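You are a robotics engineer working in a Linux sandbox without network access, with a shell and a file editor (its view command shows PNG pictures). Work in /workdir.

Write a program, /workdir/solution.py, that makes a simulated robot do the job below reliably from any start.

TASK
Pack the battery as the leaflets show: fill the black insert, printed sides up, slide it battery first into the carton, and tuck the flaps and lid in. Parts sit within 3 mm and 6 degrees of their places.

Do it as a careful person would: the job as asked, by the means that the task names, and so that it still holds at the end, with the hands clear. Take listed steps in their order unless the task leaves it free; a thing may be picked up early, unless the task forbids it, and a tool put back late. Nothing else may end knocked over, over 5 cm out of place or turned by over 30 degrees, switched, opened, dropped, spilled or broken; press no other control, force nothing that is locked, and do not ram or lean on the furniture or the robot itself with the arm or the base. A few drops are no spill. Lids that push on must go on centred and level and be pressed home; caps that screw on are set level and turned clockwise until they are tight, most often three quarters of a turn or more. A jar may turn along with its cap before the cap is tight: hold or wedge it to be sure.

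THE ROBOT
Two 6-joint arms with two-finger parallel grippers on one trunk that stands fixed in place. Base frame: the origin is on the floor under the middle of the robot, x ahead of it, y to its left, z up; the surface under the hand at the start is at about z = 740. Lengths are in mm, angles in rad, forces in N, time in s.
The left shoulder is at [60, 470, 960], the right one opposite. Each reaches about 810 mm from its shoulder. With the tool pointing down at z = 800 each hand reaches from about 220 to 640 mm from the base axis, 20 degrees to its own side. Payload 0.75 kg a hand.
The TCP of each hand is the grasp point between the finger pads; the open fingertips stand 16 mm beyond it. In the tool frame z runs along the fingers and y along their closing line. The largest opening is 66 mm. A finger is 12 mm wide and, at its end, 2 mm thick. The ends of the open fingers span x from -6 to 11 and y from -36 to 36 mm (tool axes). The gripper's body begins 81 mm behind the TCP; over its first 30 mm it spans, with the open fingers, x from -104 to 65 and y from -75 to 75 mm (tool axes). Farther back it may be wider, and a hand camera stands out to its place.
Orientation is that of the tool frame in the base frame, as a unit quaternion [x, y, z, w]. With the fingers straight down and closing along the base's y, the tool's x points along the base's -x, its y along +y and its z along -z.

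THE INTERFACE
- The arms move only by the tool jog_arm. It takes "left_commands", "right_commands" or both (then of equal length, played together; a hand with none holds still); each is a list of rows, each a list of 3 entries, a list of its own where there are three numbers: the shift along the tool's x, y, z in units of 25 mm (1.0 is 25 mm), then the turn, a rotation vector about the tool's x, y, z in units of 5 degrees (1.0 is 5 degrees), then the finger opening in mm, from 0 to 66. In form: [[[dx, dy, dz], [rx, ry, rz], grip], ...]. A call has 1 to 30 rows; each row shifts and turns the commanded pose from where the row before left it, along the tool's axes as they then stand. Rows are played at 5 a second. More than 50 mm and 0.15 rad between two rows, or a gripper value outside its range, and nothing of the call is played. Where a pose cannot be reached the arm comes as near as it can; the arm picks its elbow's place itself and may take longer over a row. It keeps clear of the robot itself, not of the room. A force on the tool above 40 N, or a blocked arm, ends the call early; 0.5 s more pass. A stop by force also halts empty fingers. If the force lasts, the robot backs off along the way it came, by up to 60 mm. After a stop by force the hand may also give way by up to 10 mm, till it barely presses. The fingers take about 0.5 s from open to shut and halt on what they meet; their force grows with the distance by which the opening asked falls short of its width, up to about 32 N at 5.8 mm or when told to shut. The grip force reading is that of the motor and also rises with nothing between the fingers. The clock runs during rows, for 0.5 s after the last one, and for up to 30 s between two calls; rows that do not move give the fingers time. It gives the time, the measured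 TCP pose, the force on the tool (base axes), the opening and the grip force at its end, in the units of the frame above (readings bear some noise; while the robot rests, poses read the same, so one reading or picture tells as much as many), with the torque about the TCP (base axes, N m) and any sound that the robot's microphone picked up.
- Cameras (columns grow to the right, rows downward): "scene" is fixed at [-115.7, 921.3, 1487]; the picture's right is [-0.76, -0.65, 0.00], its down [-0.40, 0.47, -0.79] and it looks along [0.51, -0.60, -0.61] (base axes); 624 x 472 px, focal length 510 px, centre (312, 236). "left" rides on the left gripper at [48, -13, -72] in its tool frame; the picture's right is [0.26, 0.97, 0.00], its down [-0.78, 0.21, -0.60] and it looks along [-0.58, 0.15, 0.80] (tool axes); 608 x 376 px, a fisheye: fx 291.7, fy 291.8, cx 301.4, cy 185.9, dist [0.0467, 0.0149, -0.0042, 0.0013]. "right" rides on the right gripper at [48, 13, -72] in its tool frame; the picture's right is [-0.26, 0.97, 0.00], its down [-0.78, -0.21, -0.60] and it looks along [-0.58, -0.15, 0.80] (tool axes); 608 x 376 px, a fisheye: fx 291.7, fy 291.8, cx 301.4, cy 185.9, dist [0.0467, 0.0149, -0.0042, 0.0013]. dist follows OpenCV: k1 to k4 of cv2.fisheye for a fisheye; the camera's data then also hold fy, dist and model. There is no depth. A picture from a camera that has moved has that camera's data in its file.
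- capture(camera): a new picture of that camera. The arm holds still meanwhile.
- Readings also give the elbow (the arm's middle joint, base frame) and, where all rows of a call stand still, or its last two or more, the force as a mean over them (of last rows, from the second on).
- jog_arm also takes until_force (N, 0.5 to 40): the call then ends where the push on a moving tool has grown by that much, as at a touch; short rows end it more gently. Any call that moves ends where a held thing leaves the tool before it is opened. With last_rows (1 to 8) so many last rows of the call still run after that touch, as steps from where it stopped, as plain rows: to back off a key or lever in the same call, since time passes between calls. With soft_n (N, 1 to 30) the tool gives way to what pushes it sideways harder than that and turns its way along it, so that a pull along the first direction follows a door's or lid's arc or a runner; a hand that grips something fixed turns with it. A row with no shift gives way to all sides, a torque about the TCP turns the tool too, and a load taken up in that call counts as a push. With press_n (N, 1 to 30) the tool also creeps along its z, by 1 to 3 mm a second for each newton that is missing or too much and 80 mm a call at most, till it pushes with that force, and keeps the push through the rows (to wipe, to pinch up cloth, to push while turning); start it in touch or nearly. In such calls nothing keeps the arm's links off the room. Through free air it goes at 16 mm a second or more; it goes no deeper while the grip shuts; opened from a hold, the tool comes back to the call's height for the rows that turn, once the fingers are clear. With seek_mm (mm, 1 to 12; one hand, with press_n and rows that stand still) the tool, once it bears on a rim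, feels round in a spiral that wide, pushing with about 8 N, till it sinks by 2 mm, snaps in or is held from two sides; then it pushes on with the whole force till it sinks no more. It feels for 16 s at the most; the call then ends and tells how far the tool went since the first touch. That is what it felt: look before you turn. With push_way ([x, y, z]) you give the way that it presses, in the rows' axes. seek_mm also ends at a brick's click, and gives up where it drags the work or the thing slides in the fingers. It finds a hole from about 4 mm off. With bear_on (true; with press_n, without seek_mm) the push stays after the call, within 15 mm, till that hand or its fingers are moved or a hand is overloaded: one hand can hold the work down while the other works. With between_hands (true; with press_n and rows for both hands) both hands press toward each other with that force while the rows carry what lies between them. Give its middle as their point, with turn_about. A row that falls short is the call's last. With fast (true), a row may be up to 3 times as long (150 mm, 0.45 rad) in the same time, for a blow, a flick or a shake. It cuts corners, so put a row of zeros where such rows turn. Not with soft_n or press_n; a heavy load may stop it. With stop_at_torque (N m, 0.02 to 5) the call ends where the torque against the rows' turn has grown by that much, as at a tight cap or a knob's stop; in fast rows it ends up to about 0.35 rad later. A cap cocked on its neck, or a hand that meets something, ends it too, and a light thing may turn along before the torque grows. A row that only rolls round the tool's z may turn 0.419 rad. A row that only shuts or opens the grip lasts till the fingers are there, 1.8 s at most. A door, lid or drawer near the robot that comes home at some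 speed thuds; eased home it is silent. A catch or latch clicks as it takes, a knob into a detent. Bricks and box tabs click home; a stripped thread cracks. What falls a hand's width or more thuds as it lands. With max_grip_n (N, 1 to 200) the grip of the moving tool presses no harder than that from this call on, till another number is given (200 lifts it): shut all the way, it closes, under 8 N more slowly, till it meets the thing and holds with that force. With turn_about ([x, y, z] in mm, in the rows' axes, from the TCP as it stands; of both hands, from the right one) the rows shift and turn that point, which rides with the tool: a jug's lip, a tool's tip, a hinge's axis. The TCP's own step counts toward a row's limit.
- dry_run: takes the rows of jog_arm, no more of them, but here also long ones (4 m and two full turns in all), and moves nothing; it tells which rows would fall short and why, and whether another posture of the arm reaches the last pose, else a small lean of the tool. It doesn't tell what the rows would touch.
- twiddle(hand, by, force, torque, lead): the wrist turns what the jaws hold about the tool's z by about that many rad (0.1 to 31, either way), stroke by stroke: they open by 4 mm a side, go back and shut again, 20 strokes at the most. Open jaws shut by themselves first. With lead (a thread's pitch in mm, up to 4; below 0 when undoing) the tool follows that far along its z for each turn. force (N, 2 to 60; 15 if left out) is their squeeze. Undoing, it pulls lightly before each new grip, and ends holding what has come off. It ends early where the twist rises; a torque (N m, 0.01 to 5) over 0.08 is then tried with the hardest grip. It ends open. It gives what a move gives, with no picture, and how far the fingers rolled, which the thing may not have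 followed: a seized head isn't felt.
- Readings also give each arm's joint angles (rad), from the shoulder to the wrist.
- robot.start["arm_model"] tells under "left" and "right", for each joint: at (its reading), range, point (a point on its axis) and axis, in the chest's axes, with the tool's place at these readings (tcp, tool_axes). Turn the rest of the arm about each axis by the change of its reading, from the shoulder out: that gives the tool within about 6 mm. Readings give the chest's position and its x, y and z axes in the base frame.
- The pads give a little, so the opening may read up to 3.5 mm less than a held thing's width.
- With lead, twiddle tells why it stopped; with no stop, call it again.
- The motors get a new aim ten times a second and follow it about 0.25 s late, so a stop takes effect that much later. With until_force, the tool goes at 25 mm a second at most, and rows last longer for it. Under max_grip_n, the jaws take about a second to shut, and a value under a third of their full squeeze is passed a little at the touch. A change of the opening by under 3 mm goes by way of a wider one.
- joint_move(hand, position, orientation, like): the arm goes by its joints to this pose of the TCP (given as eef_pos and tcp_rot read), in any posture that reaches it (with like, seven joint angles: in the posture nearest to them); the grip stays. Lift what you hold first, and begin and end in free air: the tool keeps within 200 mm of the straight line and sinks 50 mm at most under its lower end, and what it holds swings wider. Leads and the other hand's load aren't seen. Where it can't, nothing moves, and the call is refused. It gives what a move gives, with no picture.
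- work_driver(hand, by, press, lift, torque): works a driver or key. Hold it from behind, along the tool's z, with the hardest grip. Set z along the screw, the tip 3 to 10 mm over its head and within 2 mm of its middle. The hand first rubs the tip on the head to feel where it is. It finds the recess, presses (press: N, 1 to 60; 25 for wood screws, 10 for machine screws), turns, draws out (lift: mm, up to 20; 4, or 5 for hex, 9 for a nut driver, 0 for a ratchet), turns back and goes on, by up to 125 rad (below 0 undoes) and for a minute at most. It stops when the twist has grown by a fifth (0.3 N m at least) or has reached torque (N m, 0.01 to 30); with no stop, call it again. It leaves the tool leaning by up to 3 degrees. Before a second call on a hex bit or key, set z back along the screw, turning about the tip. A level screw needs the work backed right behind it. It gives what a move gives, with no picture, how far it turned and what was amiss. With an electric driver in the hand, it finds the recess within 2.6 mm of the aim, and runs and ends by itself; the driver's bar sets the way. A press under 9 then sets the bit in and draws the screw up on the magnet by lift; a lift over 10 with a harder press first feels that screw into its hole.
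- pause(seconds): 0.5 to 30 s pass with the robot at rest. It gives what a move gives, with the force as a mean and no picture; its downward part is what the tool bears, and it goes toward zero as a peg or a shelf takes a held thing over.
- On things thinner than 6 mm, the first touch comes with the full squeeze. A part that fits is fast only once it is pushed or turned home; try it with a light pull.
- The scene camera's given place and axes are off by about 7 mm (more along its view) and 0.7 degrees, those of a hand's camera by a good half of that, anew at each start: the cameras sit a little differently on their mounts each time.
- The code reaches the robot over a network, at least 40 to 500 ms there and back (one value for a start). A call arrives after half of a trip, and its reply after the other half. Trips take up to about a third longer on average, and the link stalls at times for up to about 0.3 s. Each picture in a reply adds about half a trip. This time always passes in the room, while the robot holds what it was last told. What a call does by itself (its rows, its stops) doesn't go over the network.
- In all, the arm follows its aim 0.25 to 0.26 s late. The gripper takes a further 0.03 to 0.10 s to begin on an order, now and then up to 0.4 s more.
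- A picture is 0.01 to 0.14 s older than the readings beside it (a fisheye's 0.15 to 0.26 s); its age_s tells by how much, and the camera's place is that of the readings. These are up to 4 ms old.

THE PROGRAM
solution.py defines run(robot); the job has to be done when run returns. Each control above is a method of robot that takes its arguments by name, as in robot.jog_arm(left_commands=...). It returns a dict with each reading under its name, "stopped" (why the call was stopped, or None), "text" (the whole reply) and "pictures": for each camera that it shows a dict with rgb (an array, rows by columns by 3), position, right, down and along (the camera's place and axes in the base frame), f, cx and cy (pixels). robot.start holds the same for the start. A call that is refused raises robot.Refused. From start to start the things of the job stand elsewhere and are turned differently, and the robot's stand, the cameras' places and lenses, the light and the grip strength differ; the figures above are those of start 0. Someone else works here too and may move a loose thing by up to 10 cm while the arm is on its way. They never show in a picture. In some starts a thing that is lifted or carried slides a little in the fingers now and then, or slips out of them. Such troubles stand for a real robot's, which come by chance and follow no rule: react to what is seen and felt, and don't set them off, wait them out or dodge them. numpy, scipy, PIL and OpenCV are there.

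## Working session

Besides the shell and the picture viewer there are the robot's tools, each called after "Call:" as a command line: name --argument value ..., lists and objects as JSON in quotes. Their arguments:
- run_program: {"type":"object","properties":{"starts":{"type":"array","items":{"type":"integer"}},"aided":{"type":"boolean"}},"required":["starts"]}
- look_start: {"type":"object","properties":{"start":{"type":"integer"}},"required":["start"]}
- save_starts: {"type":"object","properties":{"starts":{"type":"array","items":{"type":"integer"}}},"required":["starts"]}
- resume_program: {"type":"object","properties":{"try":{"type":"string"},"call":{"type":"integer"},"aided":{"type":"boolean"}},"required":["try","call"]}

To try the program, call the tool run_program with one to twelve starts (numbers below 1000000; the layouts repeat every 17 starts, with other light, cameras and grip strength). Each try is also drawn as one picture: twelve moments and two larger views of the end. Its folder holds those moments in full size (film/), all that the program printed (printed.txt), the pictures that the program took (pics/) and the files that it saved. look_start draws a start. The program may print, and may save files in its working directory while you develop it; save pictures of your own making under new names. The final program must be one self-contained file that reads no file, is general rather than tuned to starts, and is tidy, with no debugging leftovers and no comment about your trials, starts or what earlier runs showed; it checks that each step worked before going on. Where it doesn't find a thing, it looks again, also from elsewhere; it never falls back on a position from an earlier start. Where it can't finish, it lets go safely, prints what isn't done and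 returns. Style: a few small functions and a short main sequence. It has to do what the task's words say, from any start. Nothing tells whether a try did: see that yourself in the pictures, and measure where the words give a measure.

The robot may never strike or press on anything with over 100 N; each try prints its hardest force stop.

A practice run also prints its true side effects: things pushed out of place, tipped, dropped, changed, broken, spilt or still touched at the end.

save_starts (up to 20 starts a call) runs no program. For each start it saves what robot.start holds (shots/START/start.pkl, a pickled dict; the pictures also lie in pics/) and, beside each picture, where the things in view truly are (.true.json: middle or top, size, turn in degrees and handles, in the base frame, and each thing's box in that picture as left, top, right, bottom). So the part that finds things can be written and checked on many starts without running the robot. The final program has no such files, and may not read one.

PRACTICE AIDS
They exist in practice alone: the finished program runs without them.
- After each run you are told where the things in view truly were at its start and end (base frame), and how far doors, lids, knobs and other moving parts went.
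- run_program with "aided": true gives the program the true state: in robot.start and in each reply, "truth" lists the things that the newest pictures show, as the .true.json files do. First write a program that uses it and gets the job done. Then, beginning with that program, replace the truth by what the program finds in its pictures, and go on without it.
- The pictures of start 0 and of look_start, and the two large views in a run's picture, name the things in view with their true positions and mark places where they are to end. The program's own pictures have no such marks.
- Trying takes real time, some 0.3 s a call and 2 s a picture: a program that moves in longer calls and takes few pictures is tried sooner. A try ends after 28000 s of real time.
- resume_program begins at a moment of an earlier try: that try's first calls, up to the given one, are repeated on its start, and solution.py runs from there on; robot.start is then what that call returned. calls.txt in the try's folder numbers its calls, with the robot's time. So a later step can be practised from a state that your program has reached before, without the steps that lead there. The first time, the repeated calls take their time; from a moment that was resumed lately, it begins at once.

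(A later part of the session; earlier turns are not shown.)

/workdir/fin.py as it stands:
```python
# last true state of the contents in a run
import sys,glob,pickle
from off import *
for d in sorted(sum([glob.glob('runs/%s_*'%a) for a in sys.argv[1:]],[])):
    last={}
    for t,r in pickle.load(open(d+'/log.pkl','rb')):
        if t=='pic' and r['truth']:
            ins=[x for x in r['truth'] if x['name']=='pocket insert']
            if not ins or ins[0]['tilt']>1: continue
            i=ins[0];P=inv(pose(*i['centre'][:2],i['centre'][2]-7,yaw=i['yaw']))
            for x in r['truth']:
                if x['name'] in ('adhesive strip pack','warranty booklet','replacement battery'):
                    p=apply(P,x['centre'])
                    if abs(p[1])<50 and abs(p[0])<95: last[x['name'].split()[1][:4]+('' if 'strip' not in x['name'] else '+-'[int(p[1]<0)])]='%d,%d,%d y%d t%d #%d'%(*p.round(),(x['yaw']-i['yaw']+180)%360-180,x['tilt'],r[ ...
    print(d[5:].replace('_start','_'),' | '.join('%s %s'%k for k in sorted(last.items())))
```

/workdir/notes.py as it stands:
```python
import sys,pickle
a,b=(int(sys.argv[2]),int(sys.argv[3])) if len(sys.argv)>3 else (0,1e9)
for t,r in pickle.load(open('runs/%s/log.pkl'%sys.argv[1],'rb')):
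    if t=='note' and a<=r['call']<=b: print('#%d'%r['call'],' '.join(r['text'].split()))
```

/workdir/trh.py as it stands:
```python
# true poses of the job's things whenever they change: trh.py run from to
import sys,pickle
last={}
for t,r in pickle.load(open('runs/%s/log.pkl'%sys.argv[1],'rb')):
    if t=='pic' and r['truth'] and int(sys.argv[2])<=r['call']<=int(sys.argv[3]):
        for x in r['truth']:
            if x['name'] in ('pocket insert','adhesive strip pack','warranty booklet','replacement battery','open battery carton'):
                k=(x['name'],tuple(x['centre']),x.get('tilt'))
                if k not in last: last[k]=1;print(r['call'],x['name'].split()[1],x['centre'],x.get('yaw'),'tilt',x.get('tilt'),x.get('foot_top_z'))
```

Call:
run_program --starts '[62,64,61,66]' --aided true

```text
start 62: the program ran to its end; ended at 905 s after 370 calls; force stops 0; side effects: none; picture: runs/071_start62/film.png
truly, at the start (base frame, mm): pocket insert middle [389.0, -64.0, 747.0], turned 91.0 degrees; replacement battery middle [568.0, 184.0, 762.0], turned -96.0 degrees; warranty booklet middle [548.0, -5.0, 761.0], turned -96.0 degrees; adhesive strip pack middle [528.0, 88.0, 761.0], turned -96.0 degrees; adhesive strip pack middle [587.0, 81.0, 761.0], turned -96.0 degrees; open battery carton middle [470.0, 390.0, 780.0], turned 180.0 degrees; folded red t-shirt middle [520.0, 848.0, 769.0], turned -89.0 degrees; folded grey t-shirt middle [516.0, 838.0, 749.0], turned -91.0 degrees
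truly, at the end (base frame, mm): open battery carton middle [469.0, 390.0, 780.0], turned 180.0 degrees; tuck tongue middle [469.0, 294.0, 788.0], turned to -7.1 degrees (shut -20.0, open 90.0); carton lid middle [469.0, 288.0, 780.0], turned to 11.2 degrees (shut 0.0, open 175.0); white cell nest middle [625.0, -388.0, 746.0], turned -90.0 degrees; blue cell nest middle [625.0, -473.0, 746.0], turned -90.0 degrees; yellow cell nest middle [625.0, -558.0, 746.0], turned -90.0 degrees
truly, parts that move: carton lid turns from 0 (shut) to 175 (open) degrees: 100 at the start, -0 to 100.2 on the way, 11.2 at the end; tuck tongue turns from -20 (shut) to 90 (open) degrees: 80 at the start, -25 to 80.1 on the way, -7.1 at the end; dust flap turns from 0 (shut) to 150 (open) degrees: 105 at the start, 105 to 105 on the way, 105 at the end; dust flap turns from 0 (shut) to 150 (open) degrees: 105 at the start, 105 to 105 on the way, 105 at the end; dust flap turns from 0 (shut) to 150 (open) degrees: 105 at the start, 105 to 105 on the way, 105 at the end; dust flap turns from 0 (shut) to 150 (open) degrees: 105 at the start, 105 to 105 on the way, 105 at the end; dust flap turns from 0 (shut) to 150 (open) degrees: 105 at the start, 105 to 105 on the way, 105 at the end; dust flap turns from 0 (shut) to 150 (open) degrees: 105 at the start, -0 to 105 on the way, 5.6 at the end
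#49 Trying again: DROP insert at [396. -52. 812.]
#103 Trying again: DROP strip pack at [437. -38. 791.]
#119 Trying again: the strip pack had to be nudged
#265 Trying again: DROP insert at [417.  26. 785.]
#370 The battery is packed.

start 64: the program ran to its end; ended at 1196 s after 571 calls; force stops 0; side effects: none; picture: runs/071_start64/film.png
truly, at the start (base frame, mm): pocket insert middle [227.0, 86.0, 747.0], turned -74.0 degrees; replacement battery middle [412.0, 129.0, 762.0], turned -99.0 degrees; warranty booklet middle [383.0, -59.0, 761.0], turned -99.0 degrees; adhesive strip pack middle [367.0, 34.0, 761.0], turned -99.0 degrees; adhesive strip pack middle [427.0, 25.0, 761.0], turned -99.0 degrees; open battery carton middle [320.0, 440.0, 780.0], turned 180.0 degrees; dust flap middle [376.0, 332.0, 781.0], turned to 105.0 degrees (shut 0.0, open 150.0); tuck tongue middle [320.0, 316.0, 768.0], turned to 80.0 degrees (shut -20.0, open 90.0); carton lid middle [320.0, 331.0, 769.0], turned to 100.0 degrees (shut 0.0, open 175.0); dust flap middle [264.0, 332.0, 781.0], turned to 105.0 degrees (shut 0.0, open 150.0); parts rest middle [399.0, 40.0, 750.0], turned -99.0 degrees; leaflet middle [649.0, 14.0, 873.0], turned -92.0 degrees; leaflet middle [653.0, 477.0, 873.0], turned -88.0 degrees; white cell nest middle [475.0, -338.0, 746.0], turned -90.0 degrees; blue cell nest middle [475.0, -423.0, 746.0], turned -90.0 degrees
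truly, at the end (base frame, mm): open battery carton middle [320.0, 440.0, 780.0], turned -180.0 degrees; tuck tongue middle [320.0, 344.0, 788.0], turned to -7.4 degrees (shut -20.0, open 90.0); carton lid middle [320.0, 338.0, 780.0], turned to 11.6 degrees (shut 0.0, open 175.0); blue cell nest middle [475.0, -423.0, 746.0], turned -90.0 degrees; yellow cell nest middle [475.0, -508.0, 746.0], turned -90.0 degrees; white cell nest middle [475.0, -338.0, 746.0], turned -90.0 degrees; leaflet middle [653.0, 477.0, 873.0], turned -88.0 degrees; short sample battery middle [625.0, -425.0, 762.0], turned 0.0 degrees; slim sample battery middle [625.0, -347.0, 762.0], turned 0.0 degrees; long sample battery middle [625.0, -503.0, 762.0], turned 0.0 degrees; cell rest middle [625.0, -425.0, 750.0], turned -90.0 degrees
truly, parts that move: dust flap turns from 0 (shut) to 150 (open) degrees: 105 at the start, -0 to 105 on the way, 5.7 at the end; tuck tongue turns from -20 (shut) to 90 (open) degrees: 80 at the start, -25 to 80.1 on the way, -7.4 at the end; carton lid turns from 0 (shut) to 175 (open) degrees: 100 at the start, -0 to 100.3 on the way, 11.6 at the end; dust flap turns from 0 (shut) to 150 (open) degrees: 105 at the start, -0 to 105 on the way, 5.7 at the end; dust flap turns from 0 (shut) to 150 (open) degrees: 105 at the start, 5.7 to 105 on the way, 5.7 at the end; dust flap turns from 0 (shut) to 150 (open) degrees: 105 at the start, 105 to 105 on the way, 105 at the end; dust flap turns from 0 (shut) to 150 (open) degrees: 105 at the start, 105 to 105 on the way, 105 at the end; dust flap turns from 0 (shut) to 150 (open) degrees: 105 at the start, 105 to 105 on the way, 105 at the end
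#41 Trying again: row 8 (left hand): the held thing left the tool
#121 Trying again: DROP strip pack at [343.  37. 781.]
#183 Trying again: the booklet is not where it was
#199 Trying again: the booklet is not where it was
#226 Trying again: DROP booklet at [365. -53. 769.]
#242 Trying again: the booklet is not where it was
#276 Trying again: the booklet has turned in the fingers
#312 Trying again: the booklet has turned in the fingers
#346 Trying again: the booklet is not held
#473 Trying again: DROP insert at [294.  97. 784.]
#571 The battery is packed.

start 61: the program ran to its end; ended at 836 s after 409 calls; force stops 0; side effects: none; picture: runs/071_start61/film.png
truly, at the start (base frame, mm): pocket insert middle [338.0, 189.0, 747.0], turned -79.0 degrees; replacement battery middle [542.0, 271.0, 762.0], turned -105.0 degrees; warranty booklet middle [493.0, 87.0, 761.0], turned -105.0 degrees; adhesive strip pack middle [487.0, 182.0, 761.0], turned -105.0 degrees; adhesive strip pack middle [545.0, 166.0, 761.0], turned -105.0 degrees; open battery carton middle [420.0, 490.0, 780.0], turned 180.0 degrees; tuck tongue middle [420.0, 366.0, 768.0], turned to 80.0 degrees (shut -20.0, open 90.0); carton lid middle [420.0, 381.0, 769.0], turned to 100.0 degrees (shut 0.0, open 175.0); dust flap middle [476.0, 382.0, 781.0], turned to 105.0 degrees (shut 0.0, open 150.0); parts rest middle [519.0, 184.0, 750.0], turned -105.0 degrees; white cell nest middle [575.0, -288.0, 746.0], turned -90.0 degrees; leaflet middle [745.0, 72.0, 873.0], turned -93.0 degrees
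truly, at the end (base frame, mm): open battery carton middle [419.0, 490.0, 780.0], turned 180.0 degrees; tuck tongue middle [419.0, 394.0, 788.0], turned to -7.3 degrees (shut -20.0, open 90.0); carton lid middle [419.0, 388.0, 780.0], turned to 11.4 degrees (shut 0.0, open 175.0); yellow cell nest middle [575.0, -458.0, 746.0], turned -90.0 degrees; blue cell nest middle [575.0, -373.0, 746.0], turned -90.0 degrees; white cell nest middle [575.0, -288.0, 746.0], turned -90.0 degrees; parts rest middle [518.0, 184.0, 750.0], turned -105.0 degrees
truly, parts that move: tuck tongue turns from -20 (shut) to 90 (open) degrees: 80 at the start, -25 to 80.1 on the way, -7.3 at the end; carton lid turns from 0 (shut) to 175 (open) degrees: 100 at the start, -0 to 100.2 on the way, 11.4 at the end; dust flap turns from 0 (shut) to 150 (open) degrees: 105 at the start, 5.7 to 105 on the way, 5.7 at the end; dust flap turns from 0 (shut) to 150 (open) degrees: 105 at the start, 105 to 105 on the way, 105 at the end; dust flap turns from 0 (shut) to 150 (open) degrees: 105 at the start, 1.7 to 105 on the way, 5.7 at the end; dust flap turns from 0 (shut) to 150 (open) degrees: 105 at the start, 105 to 105 on the way, 105 at the end; dust flap turns from 0 (shut) to 150 (open) degrees: 105 at the start, 105 to 105 on the way, 105 at the end; dust flap turns from 0 (shut) to 150 (open) degrees: 105 at the start, 105 to 105 on the way, 105 at the end
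#34 Trying again: DROP strip pack at [531. 161. 811.]
#57 Trying again: DROP strip pack at [353. 168. 810.]
#112 Trying again: the strip pack had to be nudged
#124 Trying again: the strip pack is not where it was
#138 Trying again: the strip pack had to be nudged
#185 Trying again: the strip pack is not held
#198 Trying again: the strip pack had to be nudged
#280 Trying again: DROP battery at [372. 249. 810.]
#409 The battery is packed.

start 66: the program ran to its end; ended at 1029 s after 472 calls; force stops 0; side effects: none; picture: runs/071_start66/film.png
truly, at the start (base frame, mm): pocket insert middle [353.0, 66.0, 747.0], turned 75.0 degrees; replacement battery middle [530.0, 178.0, 762.0], turned -85.0 degrees; warranty booklet middle [547.0, -11.0, 761.0], turned -85.0 degrees; adhesive strip pack middle [509.0, 76.0, 761.0], turned -85.0 degrees; adhesive strip pack middle [569.0, 81.0, 761.0], turned -85.0 degrees; open battery carton middle [420.0, 490.0, 780.0], turned 180.0 degrees; parts rest middle [538.0, 88.0, 750.0], turned -85.0 degrees; white cell nest middle [575.0, -288.0, 746.0], turned -90.0 degrees; dust flap middle [364.0, 382.0, 781.0], turned to 105.0 degrees (shut 0.0, open 150.0); tuck tongue middle [420.0, 366.0, 768.0], turned to 80.0 degrees (shut -20.0, open 90.0); carton lid middle [420.0, 381.0, 769.0], turned to 100.0 degrees (shut 0.0, open 175.0); blue cell nest middle [575.0, -373.0, 746.0], turned -90.0 degrees; dust flap middle [476.0, 382.0, 781.0], turned to 105.0 degrees (shut 0.0, open 150.0)
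truly, at the end (base frame, mm): open battery carton middle [420.0, 490.0, 780.0], turned -180.0 degrees; tuck tongue middle [420.0, 394.0, 788.0], turned to -7.5 degrees (shut -20.0, open 90.0); carton lid middle [420.0, 388.0, 780.0], turned to 11.7 degrees (shut 0.0, open 175.0); yellow cell nest middle [575.0, -458.0, 746.0], turned -90.0 degrees; blue cell nest middle [575.0, -373.0, 746.0], turned -90.0 degrees; white cell nest middle [575.0, -288.0, 746.0], turned -90.0 degrees; leaflet middle [689.0, 530.0, 873.0], turned -87.0 degrees
truly, parts that move: dust flap turns from 0 (shut) to 150 (open) degrees: 105 at the start, -0 to 105 on the way, 5.8 at the end; tuck tongue turns from -20 (shut) to 90 (open) degrees: 80 at the start, -25 to 80 on the way, -7.5 at the end; carton lid turns from 0 (shut) to 175 (open) degrees: 100 at the start, -0 to 100.2 on the way, 11.7 at the end; dust flap turns from 0 (shut) to 150 (open) degrees: 105 at the start, 1.7 to 105 on the way, 5.8 at the end; dust flap turns from 0 (shut) to 150 (open) degrees: 105 at the start, 5.8 to 105 on the way, 5.8 at the end; dust flap turns from 0 (shut) to 150 (open) degrees: -0 at the start, -0 to 43.8 on the way, 43.8 at the end; dust flap turns from 0 (shut) to 150 (open) degrees: 33.8 at the start, 33.8 to 38.1 on the way, 38.1 at the end
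#39 Trying again: DROP insert at [349.  72. 810.]
#122 Trying again: DROP strip pack at [463.  51. 781.]
#200 Trying again: DROP booklet at [526.  -7. 780.]
#265 Trying again: DROP battery at [438. 151. 780.]
#277 Trying again: the battery had to be nudged
#376 Trying again: DROP insert at [337. 156. 780.]
#472 The battery is packed.
```

```bash
cd /workdir && ls runs | tail -6 && cat ver.py && python3 fin.py 071; python3 ver.py 071 0 4
```

```text
070_start66
070_start67
071_start61
071_start62
071_start64
071_start66
# ver.py run [first count] -> v/a.png : full insert, flaps, lid of each try
import sys,glob,cv2,numpy as np
runs=sorted(glob.glob('runs/%s_start*'%sys.argv[1]),key=lambda r:int(r.split('start')[1]))
if len(sys.argv)>2: runs=runs[int(sys.argv[2]):][:int(sys.argv[3])]
rows=[]
for r in runs:
    P=sorted(glob.glob(r+'/pics/*.png'),key=lambda p:int(p.split('/')[-1].split('_')[0]))
    row=[]
    for i,box in ((-15,(100,0,520,260)),(-12,(100,0,520,260)),(-3,(150,40,470,238)),(-1,(150,40,470,238))):
        im=cv2.imread(P[i]);x0,y0,x1,y1=box
        im=cv2.resize(im[y0:y1,x0:x1],(350,217),interpolation=cv2.INTER_CUBIC)
        cv2.putText(im,r.split('start')[1]+' '+P[i].split('/')[-1][:-4],(4,14),0,.45,(0,255,255),1);row.append(im)
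    rows.append(np.hstack(row))
cv2.imwrite('v/a.png',np.vstack(rows))
071_61 batt -39,1,9 y0 t0 #408 | book 51,-1,8 y0 t1 #378 | stri+ 51,18,5 y0 t0 #408 | stri- 51,-18,5 y0 t0 #408
071_62 batt -40,0,9 y0 t0 #369 | book 50,-1,8 y0 t0 #369 | stri+ 49,17,5 y0 t0 #369 | stri- 51,-17,5 y0 t0 #369
071_64 batt -40,1,9 y0 t0 #570 | book 51,0,8 y0 t0 #570 | stri+ 49,18,5 y0 t0 #570 | stri- 50,-17,5 y0 t0 #570
071_66 batt -40,0,9 y0 t0 #471 | book 50,-1,8 y0 t0 #471 | stri+ 51,18,5 y0 t0 #471 | stri- 50,-17,5 y0 t0 #471
```

View /workdir/v/a.png

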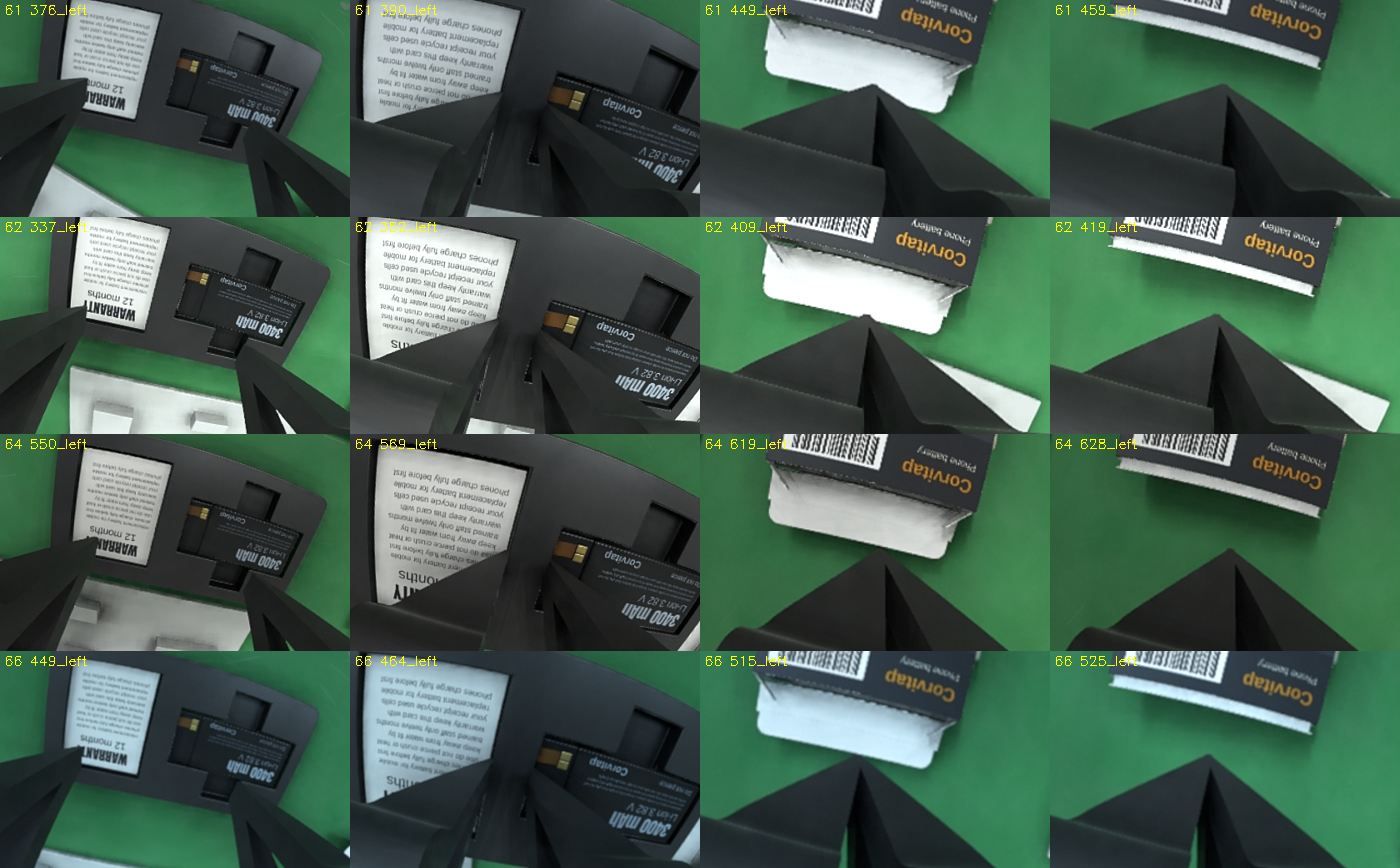

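```bash
cd /workdir && python3 notes.py 071_start64 170 350 | cut -c1-220
```

```text
#173 track r insert True 1.00 220/220 [-5.99 -0.1 -0.17 1.86 1.08 -0.47]
#175 track r insert True 1.00 166/166 [ 0.3 -4.77 4.34 -0.78 0.4 -0.06]
#178 track r booklet True 0.87 67/73 [ 2.47 8.29 -1.13 -0.19 -0.08 -0.62]
#180 track r booklet False 0.51 47/86 [0.23 0.19 0.18 0.03 0.02 0.08]
#183 fingers (66,) w 66.2 [0.19 0.24 1.16] F 0.1
#183 PRINT Trying again: the booklet is not where it was
#184 track l carton True 0.89 190/201 [ 2.65 0.09 -1.73 0.02 -0.24 0.53]
#184 track l insert True 1.00 83/83 [-5.13 5.63 -0.08 0. 0.01 -0.09]
#184 track l parts rest True 1.00 78/78 [-1.83 -1.59 -1.22 -0.17 0.05 -0.33]
#189 track l insert True 1.00 204/204 [ 2.37 0.43 -0.54 0.23 0.02 -0.03]
#189 track l parts rest True 1.00 128/128 [-0.15 0.09 0.52 0.07 0.05 -0.13]
#189 track l booklet True 1.00 164/164 [ 0.02 -0.04 0.85 0. -0.05 -0.01]
#189 track l booklet True 1.00 164/164 [-0.01 0.02 0.61 0. -0.03 0. ]
#189 ADOPT booklet True [390.44 -55.41 761.6 -0.1 -0.49 -98.3 ] -> [390.29 -55.39 760.1 -0.01 -0. -98.32] level
#194 track r booklet True 0.70 64/79 [ 0.25 -5.72 3.79 0.11 0.32 -0.1 ]
#196 track r booklet False 0.65 69/93 [ 0.22 -4. 0.12 -0.09 0.08 0.09]
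#199 fingers (66,) w 66.2 [-0.63 0.88 1.16] F 0.1
#199 PRINT Trying again: the booklet is not where it was
#200 track l carton True 0.89 192/203 [ 0.12 -0.82 0.56 0. 0.03 0.23]
#200 track l insert True 1.00 93/93 [-0.3 -0.59 -0.04 0. 0.01 -0.18]
#200 track l parts rest True 1.00 79/79 [ 0.24 -0.22 -0.79 -0.18 0. -0.18]
#204 track l insert True 0.99 202/203 [ 0.77 0.62 -0.39 0.17 -0. 0.07]
#204 track l parts rest True 1.00 128/128 [ 0.03 0.24 0.52 0.07 0.02 -0.02]
#204 track l booklet True 1.00 164/164 [ 0.02 -0.04 0.76 0.01 -0.04 -0.01]
#204 track l booklet True 1.00 164/164 [-0.01 0.02 0.57 0. -0.03 -0. ]
#204 ADOPT booklet True [389.66 -55.86 761.35 -0.09 -0.76 -98.31] -> [389.52 -55.84 759.92 -0.01 -0. -98.33] level
#209 track r booklet True 0.72 45/56 [-0.49 -8.74 -0.03 -0.02 -0.01 0.1 ]
#211 track r booklet True 0.73 33/35 [ 0.15 -0.43 0.23 0.01 0.02 -0.1 ]
#212 fingers (66,) w 66.2 [-0.42 0.31 0. ] F 0.0
#214 settle 1 [ 0.15 -0.37 0.41] [ 0.04 0.11 -0.05]
#216 fingers (50, 10) w 55.2 [-0.58 -1.44 -0.01] F 10.0
#216 GRASP right booklet level [388.78 -56.26 759.98 0.01 -0. -98.5 ] grip [ -0. -24. -1. 0. 0. -90.] got [ -0.04 -24.05 -0.45]
#218 hold booklet w 55.2 0.77 56/65 [ 0.45 -0.39 0.11 -0.78 0.32 -0.39] hand [ -0.32 -23.65 -0.89 0.42 0.75 -89.71]
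#223 fingers (54.6,) w 54.7 [-0.51 0.89 -0.01] F 0.0
#226 fingers (66,) w 65.6 [-0.68 0.44 1.61] F 0.1
#226 PRINT Trying again: DROP booklet at [365. -53. 769.]
#227 track l carton True 0.88 191/203 [ 0.61 -0.01 -0.41 0.03 -0.1 0.07]
#227 track l insert True 1.00 84/84 [-0.18 -0.5 -0.06 0. 0.01 -0.07]
#227 track l parts rest True 1.00 80/80 [ 0.33 -0.19 -0.69 -0.16 -0.01 -0.23]
#232 track l insert True 1.00 203/203 [-0.53 0.92 -0.26 0.15 0.01 0.01]
#232 track l parts rest True 0.98 127/128 [ 0.21 0.29 0.57 0.07 0.02 -0.04]
#232 track l booklet True 1.00 164/164 [ 0.01 -0.03 0.77 0.01 -0.04 -0.01]
#232 track l booklet True 1.00 164/164 [-0.01 0.02 0.6 0. -0.03 -0. ]
#232 ADOPT booklet True [389.5 -56. 761.09 -0.67 -0.67 -99.36] -> [389.39 -55.98 759.81 -0.01 -0. -99.37] level
#237 track r booklet True 0.93 42/43 [ 0.4 -12.49 -0.15 -0.06 0.02 -0.62]
#239 track r booklet False 0.66 55/83 [ 0.41 -6.78 -0.47 -0.06 -0.01 -0.53]
#242 fingers (66,) w 65.6 [0.66 0.19 2.6 ] F 0.1
#242 PRINT Trying again: the booklet is not where it was
#243 track l carton True 0.88 190/202 [ 0.95 0.07 -0.07 0.02 -0.06 0.04]
#243 track l insert True 1.00 89/89 [-0.16 -0.41 -0.03 0. 0.01 -0.08]
#243 track l parts rest True 1.00 79/79 [ 0.43 0.01 -0.67 -0.16 -0. -0.13]
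#247 track l insert True 1.00 198/198 [ 1. 0.24 -0.07 0.16 -0. -0.07]
#247 track l parts rest True 1.00 127/127 [ 0.14 0.22 0.41 0.06 0.02 -0.02]
#247 track l booklet True 1.00 164/164 [ 0.02 -0.04 0.77 0.01 -0.04 -0.01]
#247 track l booklet True 1.00 164/164 [-0.01 0.03 0.6 0. -0.03 -0. ]
#247 ADOPT booklet True [389.59 -55.96 761.19 -0.37 -0.49 -99.36] -> [389.46 -55.93 759.74 -0.01 -0. -99.38] level
#252 track r booklet True 0.90 69/75 [ 0.12 -6.72 -3.42 0.09 -0.23 -0.18]
#254 track r booklet True 0.73 70/106 [ 0.87 -1.81 -1.81 -0.08 -0.12 -0.24]
#255 fingers (66,) w 65.6 [0. 0. 0.] F 0.1
#260 settle 4 [-0.06 0.38 -0.11] [-0.18 -0.2 -0.19]
#262 fingers (50, 10) w 53.2 [ 0.03 -0.57 0. ] F 8.6
#262 GRASP right booklet level [388.85 -56.25 759.65 -0. -0.01 -99.58] grip [ 0. 0. -1. 0. 0. -90.] got [-0. 0.06 -0.8 ]
#264 hold booklet w 53.2 0.45 59/121 [ 0. 3.65 -0.31 1.09 1.61 0.47] hand [ -0. 0.06 -0.8 -0.03 -0.16 -89.96]
#266 hold booklet w 53.2 0.45 69/123 [-0.11 0. -1.74 5.31 1.78 0.36] hand [ -0. 0.06 -0.8 -0.03 -0.16 -89.96]
#269 hold booklet w 53.2 0.45 66/112 [ 0.05 0.15 -1.27 5.61 1.64 0.37] hand [ -0. 0.06 -0.8 -0.03 -0.16 -89.96]
#271 fingers (58.2,) w 58.5 [-1.31 0.48 -0.01] F 0.1
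#273 fingers (66,) w 65.7 [-0.11 -0.14 0.54] F 0.0
#276 fingers (66,) w 65.7 [0.38 0.48 1.44] F 0.1
#276 PRINT Trying again: the booklet has turned in the fingers
#277 track l carton True 0.87 190/203 [ 2.4 -0.66 -0.8 0.03 -0.16 0.09]
#277 track l insert True 1.00 89/89 [-0.24 -0.39 -0.01 0. 0.01 -0.07]
#277 track l parts rest True 1.00 80/80 [ 0.33 0.17 -0.65 -0.16 -0. -0.04]
#282 track l insert True 1.00 204/204 [ 0.53 0.79 -0.25 0.14 -0. -0.06]
#282 track l parts rest True 0.98 127/128 [ 0.22 0.27 0.48 0.07 0.02 -0. ]
#282 track l booklet True 1.00 164/164 [ 0.02 -0.04 0.71 0.01 -0.04 -0.01]
#282 track l booklet True 1.00 164/164 [-0.01 0.02 0.55 0. -0.03 -0. ]
#282 ADOPT booklet True [389.55 -58.82 761.01 -0.28 -0.75 -98.47] -> [389.44 -58.81 759.67 -0.01 -0. -98.48] level
#287 track r booklet True 1.00 48/48 [ 1.58 -4.9 -0.01 0.02 -0.02 -0.71]
#289 track r booklet True 0.84 57/63 [ 1.41 -1.98 -0.99 -0.01 -0.07 -0.26]
#290 fingers (66,) w 65.7 [0.7 0.86 0.53] F 0.0
#294 settle 3 [-0.19 -0.24 0.43] [-0.16 0.28 0.06]
#298 fingers (50, 10) w 53.5 [0.12 0.99 0.53] F 8.5
#298 GRASP right booklet level [388.65 -59.3 759.73 0.01 0. -98.77] grip [ 0. 0. -1. 0. 0. 90.] got [0.03 0.78 2.86]
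#300 hold booklet w 53.5 0.75 49/59 [ 0.25 -2.2 -1.17 -6.86 -0.39 -0.22] hand [-0.21 2.48 4.36 0.91 -6.99 90.2 ]
#302 hold booklet w 53.5 0.44 59/141 [ 0.11 4.7 1.28 -0.69 0.84 -0.25] hand [-0.21 2.48 4.36 0.91 -6.99 90.2 ]
#305 hold booklet w 53.5 0.73 61/94 [ 0.62 4.6 3.13 -3.05 -0.36 0.33] hand [ -0.83 -2.18 1.13 1.28 -10.04 89.81]
#307 fingers (58.1,) w 57.8 [0.5 0.2 0.08] F 0.1
#309 fingers (66,) w 66.1 [0.52 0.19 0.09] F 0.0
#312 fingers (66,) w 66.1 [-0.54 0.55 0.46] F 0.1
#312 PRINT Trying again: the booklet has turned in the fingers
#313 track l carton True 0.92 197/205 [ 1.03 0.42 0.05 0.02 -0.05 0.08]
#313 track l insert True 1.00 95/95 [-0.04 -0.04 -0. 0.01 0.01 -0.01]
#313 track l parts rest True 1.00 78/78 [ 0.37 0.25 -0.6 -0.15 -0. -0.06]
#317 track l insert True 1.00 203/203 [ 0.35 0.7 -0.11 0.16 0. -0.05]
#317 track l parts rest True 0.98 127/128 [ 0.25 0.32 0.46 0.06 0.01 -0.03]
#317 track l booklet True 1.00 164/164 [ 0.04 -0.04 0.73 0.01 -0.04 -0.01]
#317 track l booklet True 1.00 164/164 [-0.03 0.03 0.57 0. -0.03 -0.01]
#317 ADOPT booklet True [385.98 -63.67 760.96 -0.39 -1.09 -98.06] -> [385.86 -63.67 759.62 -0.01 -0. -98.07] level
#322 track r booklet True 0.78 35/37 [ 2.2 0.26 -0.01 -0. -0.01 -1.02]
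#324 track r booklet True 0.89 60/70 [-0.14 0.36 0.79 0.01 0.03 -0.48]
#325 fingers (66,) w 66.1 [ 0.13 0.35 -0.49] F 0.1
#335 settle 9 [-0.15 0.44 0.1 ] [ 0.01 -0.01 0.01]
#339 fingers (50, 10) w 50.5 [2.03 2.8 0.29] F 1.3
#339 GRASP right booklet level [385.52 -63.87 759.64 0.03 0.01 -98.32] grip [ 0. 12. -0.17 0. -10. 90. ] got [ 0.01 12.48 4.04]
#341 hold booklet w 49.9 0.89 60/70 [-0.14 0.36 0.79 0.01 0.03 -0.48] hand [ 0.01 12.48 4.04 0.92 -10.34 90.08]
#343 fingers (55.2,) w 55.2 [-0.54 -0.93 -0.08] F 0.0
#346 fingers (66,) w 65.9 [-0.13 1.34 2.67] F 0.0
#346 PRINT Trying again: the booklet is not held
#347 track l carton True 0.90 190/200 [ 1.48 -0.54 -0.63 0.02 -0.13 0.09]
#347 track l insert True 1.00 86/86 [-0.14 -0.18 -0.03 0. 0.01 -0. ]
#347 track l parts rest True 1.00 76/76 [ 8.09 -0.11 -0.59 -0.15 -0. 0.08]
```

```bash
cd /workdir && cat sf.py && python3 sf.py 071_64:178 071_64:180 071_64:254 071_64:264 071_64:266 071_64:324; python3 notes.py 071_start64 346 420 | cut -c1-200; python3 trh.py 071_start64 250 345 | cut -c1-200
```

```text
# sf.py run:call ... : pictures with the last fit of each shape
from off import *
import sys
SH={s.name:s for s in (INSERT,REST,STRIP,BOOKLET,BATTERY,CARTON)};ims=[];s=1
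for a in sys.argv[1:]:
    if ':' not in a: s=float(a);continue
    run,n=a.split(':');run=run.replace('_','_start');n=int(n);L=pickle.load(open('runs/%s/log.pkl'%run,'rb'))
    r=[r for t,r in L if t=='pic' and r['call']<=n][-1];n=r['call']
    arm=Arm(Rb,r['side']);arm.camera=r['camera'];v=View(arm,r['picture'])
    for h in finger_hulls(r['width']): v.hide(inv(arm.camera),h)
    im=cv2.resize((255*(r['picture']['rgb']/255.)**.7).astype(np.uint8),None,fx=s,fy=s,interpolation=cv2.INTER_CUBIC)
    for f in {f['shape']:f for t,f in L if t=='fit' and f['call']==n}.values(): draw(v,f['T'],SH[f['shape']].edges,im,s)
    cv2.putText(im,'%s #%d'%(run,n),(3,14),0,.5,(255,255,0));ims.append(im)
save(tile(ims,max(1,int(2/s+.3))))
#346 fingers (66,) w 65.9 [-0.13 1.34 2.67] F 0.0
#346 PRINT Trying again: the booklet is not held
#347 track l carton True 0.90 190/200 [ 1.48 -0.54 -0.63 0.02 -0.13 0.09]
#347 track l insert True 1.00 86/86 [-0.14 -0.18 -0.03 0. 0.01 -0. ]
#347 track l parts rest True 1.00 76/76 [ 8.09 -0.11 -0.59 -0.15 -0. 0.08]
#351 track l insert True 1.00 202/202 [ 0.39 0.71 0.02 0.15 -0.01 -0.1 ]
#351 track l parts rest True 0.95 126/128 [ 0.22 0.28 0.28 0.04 -0.01 0.03]
#351 track l booklet True 1.00 164/164 [ 0. -0.05 0.9 0.02 -0.05 -0.01]
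#351 track l booklet True 1.00 164/164 [-0. 0.03 0.64 0.01 -0.03 0. ]
#351 ADOPT booklet True [387.11 -51.82 760.98 -0.24 -0.48 -97.73] -> [386.95 -51.73 759.5 -0.01 0. -97.75] level
#354 track l booklet True 1.00 133/133 [ 0.7 -0.73 1.35 0.06 -0.15 -0.13]
#356 track l booklet True 0.98 161/164 [-0.04 0.49 1.49 -0.08 -0.17 0.11]
#357 fingers (66,) w 65.9 [-0.78 -1.17 0.65] F 0.1
#371 settle 13 [ 0.85 -1.32 2.97] [-0.13 -0.59 -0.07]
#373 fingers (50, 10) w 55.4 [-2.76 -1.02 1.01] F 9.2
#373 GRASP left booklet level [386.92 -51.65 759.6 -0.03 0. -97.74] grip [ 0. 0. 0.7 0. -20. 90. ] got [-0.02 -4.28 -0.29]
#375 hold booklet w 55.4 0.78 126/140 [ 0.03 -1.58 1.42 0.03 -0.23 0.56] hand [ -0.08 -2.69 -1.7 0.17 -19.65 89.17]
#377 hold booklet w 55.4 0.79 111/140 [-0.07 -0.34 0.45 -0.58 -0.16 -0.1 ] hand [ -0.01 -2.33 -2.17 0.35 -20.23 89.21]
#377 track l insert True 0.99 124/125 [ 1.78 0.36 -0.1 -0.14 -0.12 -0.04]
#379 hold booklet w 55.4 0.78 110/140 [ 0. 0.03 0. -0.01 0.03 -0. ] hand [ -0.01 -2.36 -2.17 0.32 -20.24 89.22]
#379 track l insert True 1.00 121/121 [-0.49 0.14 0.3 -0.12 -0.02 0.12]
#391 settle 11 [-1.29 0.29 0.03] [0.03 0.26 0.35]
#392 fingers (60.4,) w 60.3 [ 0.73 -0.86 0.3 ] F 0.2
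#394 fingers (66,) w 65.8 [-0.01 0.43 -0.03] F 0.1
#395 track l insert True 0.90 187/204 [ 0.16 -0.03 -0.07 -0.15 0.04 0.04]
#395 misfit booklet True [-0.47 0.32 -0.28 -0.35 0.13 0.25] 1.00 163/163
#398 track l battery True 0.95 199/208 [ 3.7 -2.16 -0.2 -0.05 0.06 0.14]
#400 track l battery True 0.93 193/208 [ 0.43 -0.36 -0.15 -0.04 0.06 -0.11]
#401 fingers (51,) w 51.0 [ 1.01 -0.94 -0.31] F 0.0
#404 settle 2 [ 0.16 -0.07 -0.02] [ 0.04 -0.03 -0.06]
#406 fingers (31, 15) w 36.2 [ 0.99 -0.59 -0.09] F 15.0
#406 GRASP left battery level [416.6 131.22 760.23 0.01 -0.03 -98.66] grip [ 0. 0. 0.33 0. 10. 0. ] got [-0.32 0. -0.25]
#408 hold battery w 36.2 0.86 74/95 [ 0.63 -0.12 -0.39 -0.05 -0.11 -0.05] hand [-0.94 0.12 0.14 -0.06 10.28 -0.13]
#410 hold battery w 36.1 0.86 73/95 [-0.14 -0.09 -2.36 -0.17 -0.07 0.09] hand [-0.8 0.21 2.5 0.12 10.35 -0.19]
#410 track l insert True 0.94 123/127 [-2.92 1.2 -1.06 -0.07 0.28 -0.03]
#412 hold battery w 36.1 0.85 76/95 [ 0.06 0.03 -0.22 -0.13 -0.14 -0.04] hand [-0.85 0.18 2.72 0.25 10.49 -0.13]
#412 track l insert True 1.00 139/139 [ 0.31 0.33 0.63 0.02 -0.11 -0.22]
252 insert [290.0, 107.0, 747.0] -98.0 tilt 0 [740.0, 754.0]
252 battery [412.0, 129.0, 762.0] -99.0 tilt 0 [760.0, 765.0]
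252 booklet [384.0, -59.0, 761.0] -100.0 tilt 0 [760.0, 763.0]
252 strip [266.0, 60.0, 745.0] -98.0 tilt 0 [744.0, 746.0]
252 strip [301.0, 55.0, 745.0] -97.0 tilt 0 [744.0, 746.0]
252 battery [320.0, 440.0, 780.0] 180.0 tilt 0 [770.0, 790.0]
264 booklet [385.0, -59.0, 771.0] -99.0 tilt 0 [770.0, 773.0]
266 booklet [299.0, 51.0, 782.0] -98.0 tilt 1 [780.0, 784.0]
269 booklet [384.0, -60.0, 772.0] -99.0 tilt 0 [770.0, 773.0]
277 booklet [384.0, -61.0, 761.0] -99.0 tilt 0 [760.0, 763.0]
300 booklet [385.0, -63.0, 770.0] -98.0 tilt 0 [768.0, 771.0]
302 booklet [266.0, 50.0, 779.0] -96.0 tilt 8 [772.0, 785.0]
305 booklet [385.0, -64.0, 777.0] -97.0 tilt 7 [770.0, 783.0]
313 battery [413.0, 129.0, 762.0] -99.0 tilt 0 [760.0, 765.0]
313 booklet [381.0, -66.0, 761.0] -98.0 tilt 0 [760.0, 763.0]
341 battery [411.0, 122.0, 762.0] -99.0 tilt 0 [760.0, 765.0]
341 booklet [384.0, -47.0, 774.0] 85.0 tilt 90 [746.0, 802.0]
```

View /workdir/v/a.png

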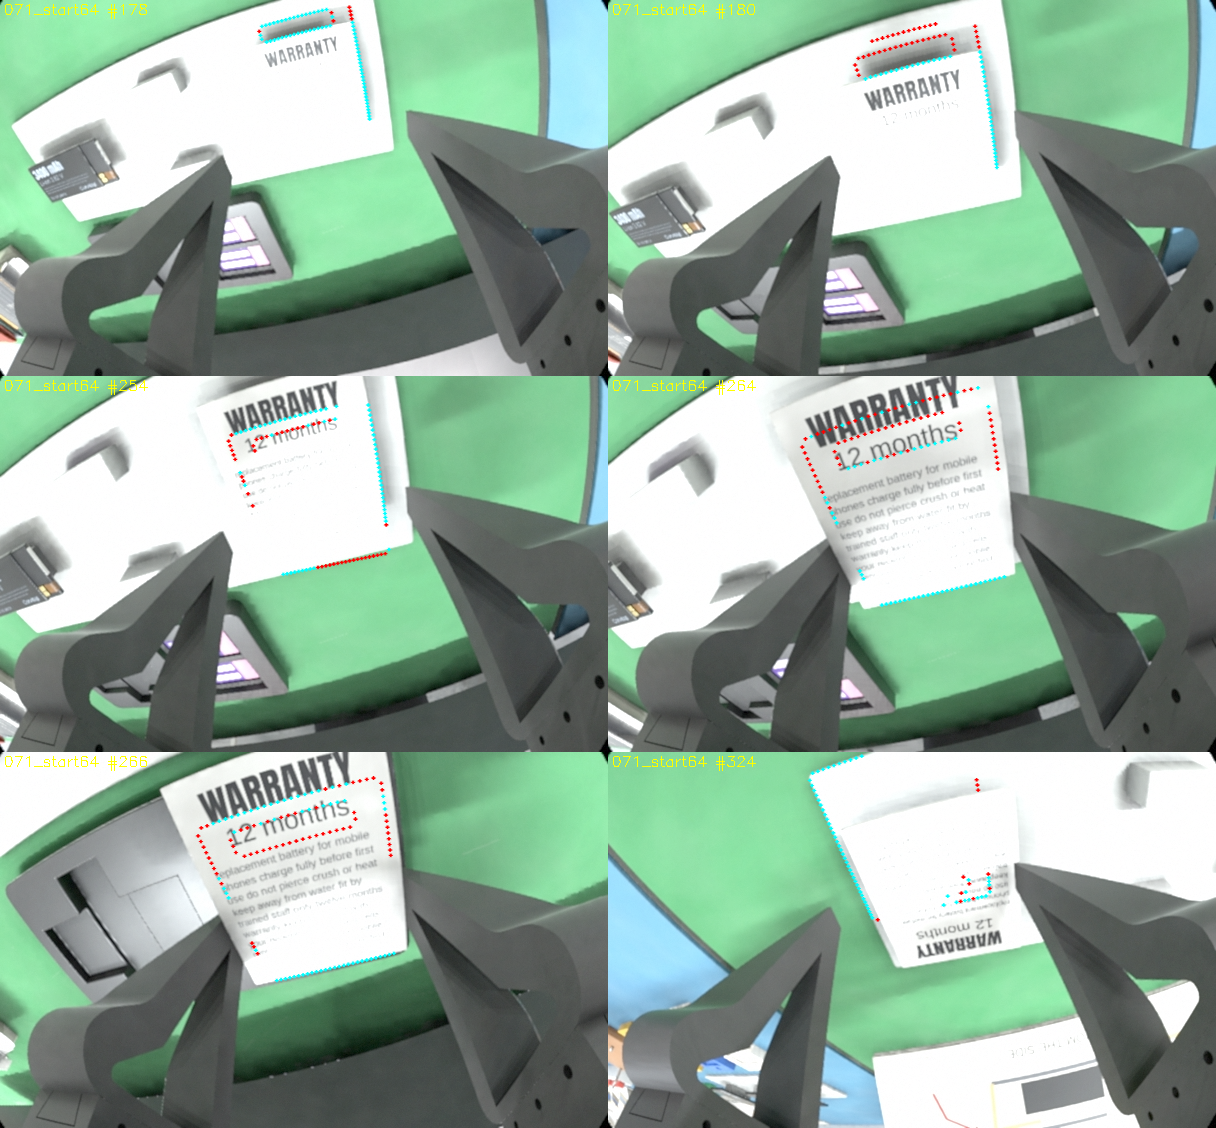

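```bash
cd /workdir && ls shots | tr '\n' ' '; ls runs/071_start64/pics | head -8; ls shots/0 shots/0/pics 2>/dev/null; cat off.py; cat t49.py
```

```text
0 1 10 11 12 13 14 15 16 2 3 4 5 6 7 8 9 000_left.json
000_left.png
000_right.json
000_right.png
000_scene.json
000_scene.png
003_left.json
003_left.png
shots/0:
pics
start.pkl

shots/0/pics:
000_left.json
000_left.png
000_left.true.json
000_right.json
000_right.png
000_right.true.json
000_scene.json
000_scene.png
000_scene.true.json
# offline helpers
from tools import pickle,save,tile,zoom,plot
import glob
for f in('a_core','b_arm','c_shapes','d_vision'): exec(open('src/%s.py'%f).read())
np.set_printoptions(precision=2,suppress=True,linewidth=200)
class Rb: start=pickle.load(open('/workdir/shots/0/start.pkl','rb'))
def pics(run): return [r for t,r in pickle.load(open('runs/%s/log.pkl'%run,'rb')) if t=='pic']
def mount(arm,view):
    T=inv(arm.camera);tw,known,met,shown=view.align(T,finger_edges(arm.width),arm.camera_doubt,min(24,2+8*arm.camera_doubt[0,0]**.5))
    if met>.5*shown: arm.camera=inv(T@motion(tw));arm.camera_doubt=inv(inv(arm.camera_doubt)+known)
    return tw,met,shown
def mkview(arm,r,cal=False):
    if hasattr(arm,'last'): arm.travel+=norm(between(links(arm.side,arm.last)[-1],links(arm.side,r['q'])[-1])*[1,1,1,3,3,3])
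    arm.last=arm.q=r['q'];arm.width=r['width'];v=View(arm,r['picture'])
    if cal: v.cal=mount(arm,v)
    for h in finger_hulls(arm.width): v.hide(inv(arm.camera),h)
    return v
NAMES={'insert':'pocket insert','parts rest':'parts rest','strip pack':'adhesive strip pack','booklet':'warranty booklet','battery':'replacement battery','carton':'open battery carton'}
def truths(P):
    T={}
    for r in P:
        for t in r['truth'] or []:
            if 'yaw' in t and not any(norm(u[:2,3]-t['centre'][:2])<3 for u in T.get(t['name'],[])): T.setdefault(t['name'],[]).append(pose(*t['centre'][:2],740 if t['name']=='parts rest' else t['foot_top_z'][0],yaw=t['yaw']))
    return T
def draw(view,T,edges,im=None,s=2):
    if im is None: im=cv2.resize(view.lens['rgb'],None,fx=s,fy=s,interpolation=cv2.INTER_CUBIC)
    at,n,way,shows=view.feel_edges(T,edges,2)
    for a,w in zip(at[shows],way[shows]): cv2.circle(im,tuple(((a+.5)*s*8-4).astype(int)),10,(0,255,255) if abs(w)<1 else (255,0,0),-1,cv2.LINE_AA,3)
    return im
for f in sorted(glob.glob('src/[e-z]_*.py')): exec(open(f).read())
class Replay(Rb):
    def capture(s,camera): return {'pictures':{camera:s.r['picture']}}
def relook(cell,r):
    arm=getattr(cell,r['side']);cell.robot.r=r
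    if hasattr(arm,'last'): arm.travel+=norm(between(links(arm.side,arm.last)[-1],links(arm.side,r['q'])[-1])*[1,1,1,3,3,3])
    arm.last=arm.q=r['q'];arm.width=r['width'];return cell.look(arm)
Replay.joint_move=lambda s,**k: Rb.start
# old vs new agreement with glare rule, on logged booklet / carton / rest fits
exec(open("dry.py").read().split("PATH=[]")[0])
import sys
for d in sys.argv[1:]:
    L=pickle.load(open('runs/%s/log.pkl'%d,'rb'));pic=None;out={}
    SH={s.name:s for s in (REST,STRIP,BOOKLET,CARTON)};seen=set()
    for t,r in L:
        if t=='pic': pic=r
        if t=='fit' and r['shape'] in SH and pic['width']>60 and (pic['call'],r['shape']) not in seen and pic['call']<200:
            seen.add((pic['call'],r['shape']))
            arm=Arm(Rb,pic['side']);arm.camera=pic['camera'];v=View(arm,pic['picture'])
            for h in finger_hulls(pic['width']): v.hide(inv(arm.camera),h)
            if v.share(r['T'],SH[r['shape']])<.3: continue
            f,tw,_=v.align(r['T'],SH[r['shape']].edges,LEVEL+np.diag([0,0,3,.3,.3,0])**2,8,45)
            out.setdefault(r['shape'],[]).append('%d%s:%.2f%s'%(pic['call'],pic['side'][0],f,'' if norm(tw[:3])<1.5 else str(tw.round(1))))
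    for k in ('booklet',): print(d,k,*out.get(k,[]))
```

Call:
save_starts --starts '[1000,1001,1002,1003,1004,1005,1006,1007,1008,1009,1010,1011,1012,1013,1014,1015,1016,1017,1018,1019]'

```text
shots/1000: start.pkl, pics/000_scene.true.json, pics/000_right.true.json, pics/000_left.true.json
shots/1001: start.pkl, pics/000_scene.true.json, pics/000_right.true.json, pics/000_left.true.json
shots/1002: start.pkl, pics/000_scene.true.json, pics/000_right.true.json, pics/000_left.true.json
shots/1003: start.pkl, pics/000_scene.true.json, pics/000_right.true.json, pics/000_left.true.json
shots/1004: start.pkl, pics/000_scene.true.json, pics/000_right.true.json, pics/000_left.true.json
shots/1005: start.pkl, pics/000_scene.true.json, pics/000_right.true.json, pics/000_left.true.json
shots/1006: start.pkl, pics/000_scene.true.json, pics/000_right.true.json, pics/000_left.true.json
shots/1007: start.pkl, pics/000_scene.true.json, pics/000_right.true.json, pics/000_left.true.json
shots/1008: start.pkl, pics/000_scene.true.json, pics/000_right.true.json, pics/000_left.true.json
shots/1009: start.pkl, pics/000_scene.true.json, pics/000_right.true.json, pics/000_left.true.json
shots/1010: start.pkl, pics/000_scene.true.json, pics/000_right.true.json, pics/000_left.true.json
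shots/1011: start.pkl, pics/000_scene.true.json, pics/000_right.true.json, pics/000_left.true.json
shots/1012: start.pkl, pics/000_scene.true.json, pics/000_right.true.json, pics/000_left.true.json
shots/1013: start.pkl, pics/000_scene.true.json, pics/000_right.true.json, pics/000_left.true.json
shots/1014: start.pkl, pics/000_scene.true.json, pics/000_right.true.json, pics/000_left.true.json
shots/1015: start.pkl, pics/000_scene.true.json, pics/000_right.true.json, pics/000_left.true.json
shots/1016: start.pkl, pics/000_scene.true.json, pics/000_right.true.json, pics/000_left.true.json
shots/1017: start.pkl, pics/000_scene.true.json, pics/000_right.true.json, pics/000_left.true.json
shots/1018: start.pkl, pics/000_scene.true.json, pics/000_right.true.json, pics/000_left.true.json
shots/1019: start.pkl, pics/000_scene.true.json, pics/000_right.true.json, pics/000_left.true.json
```

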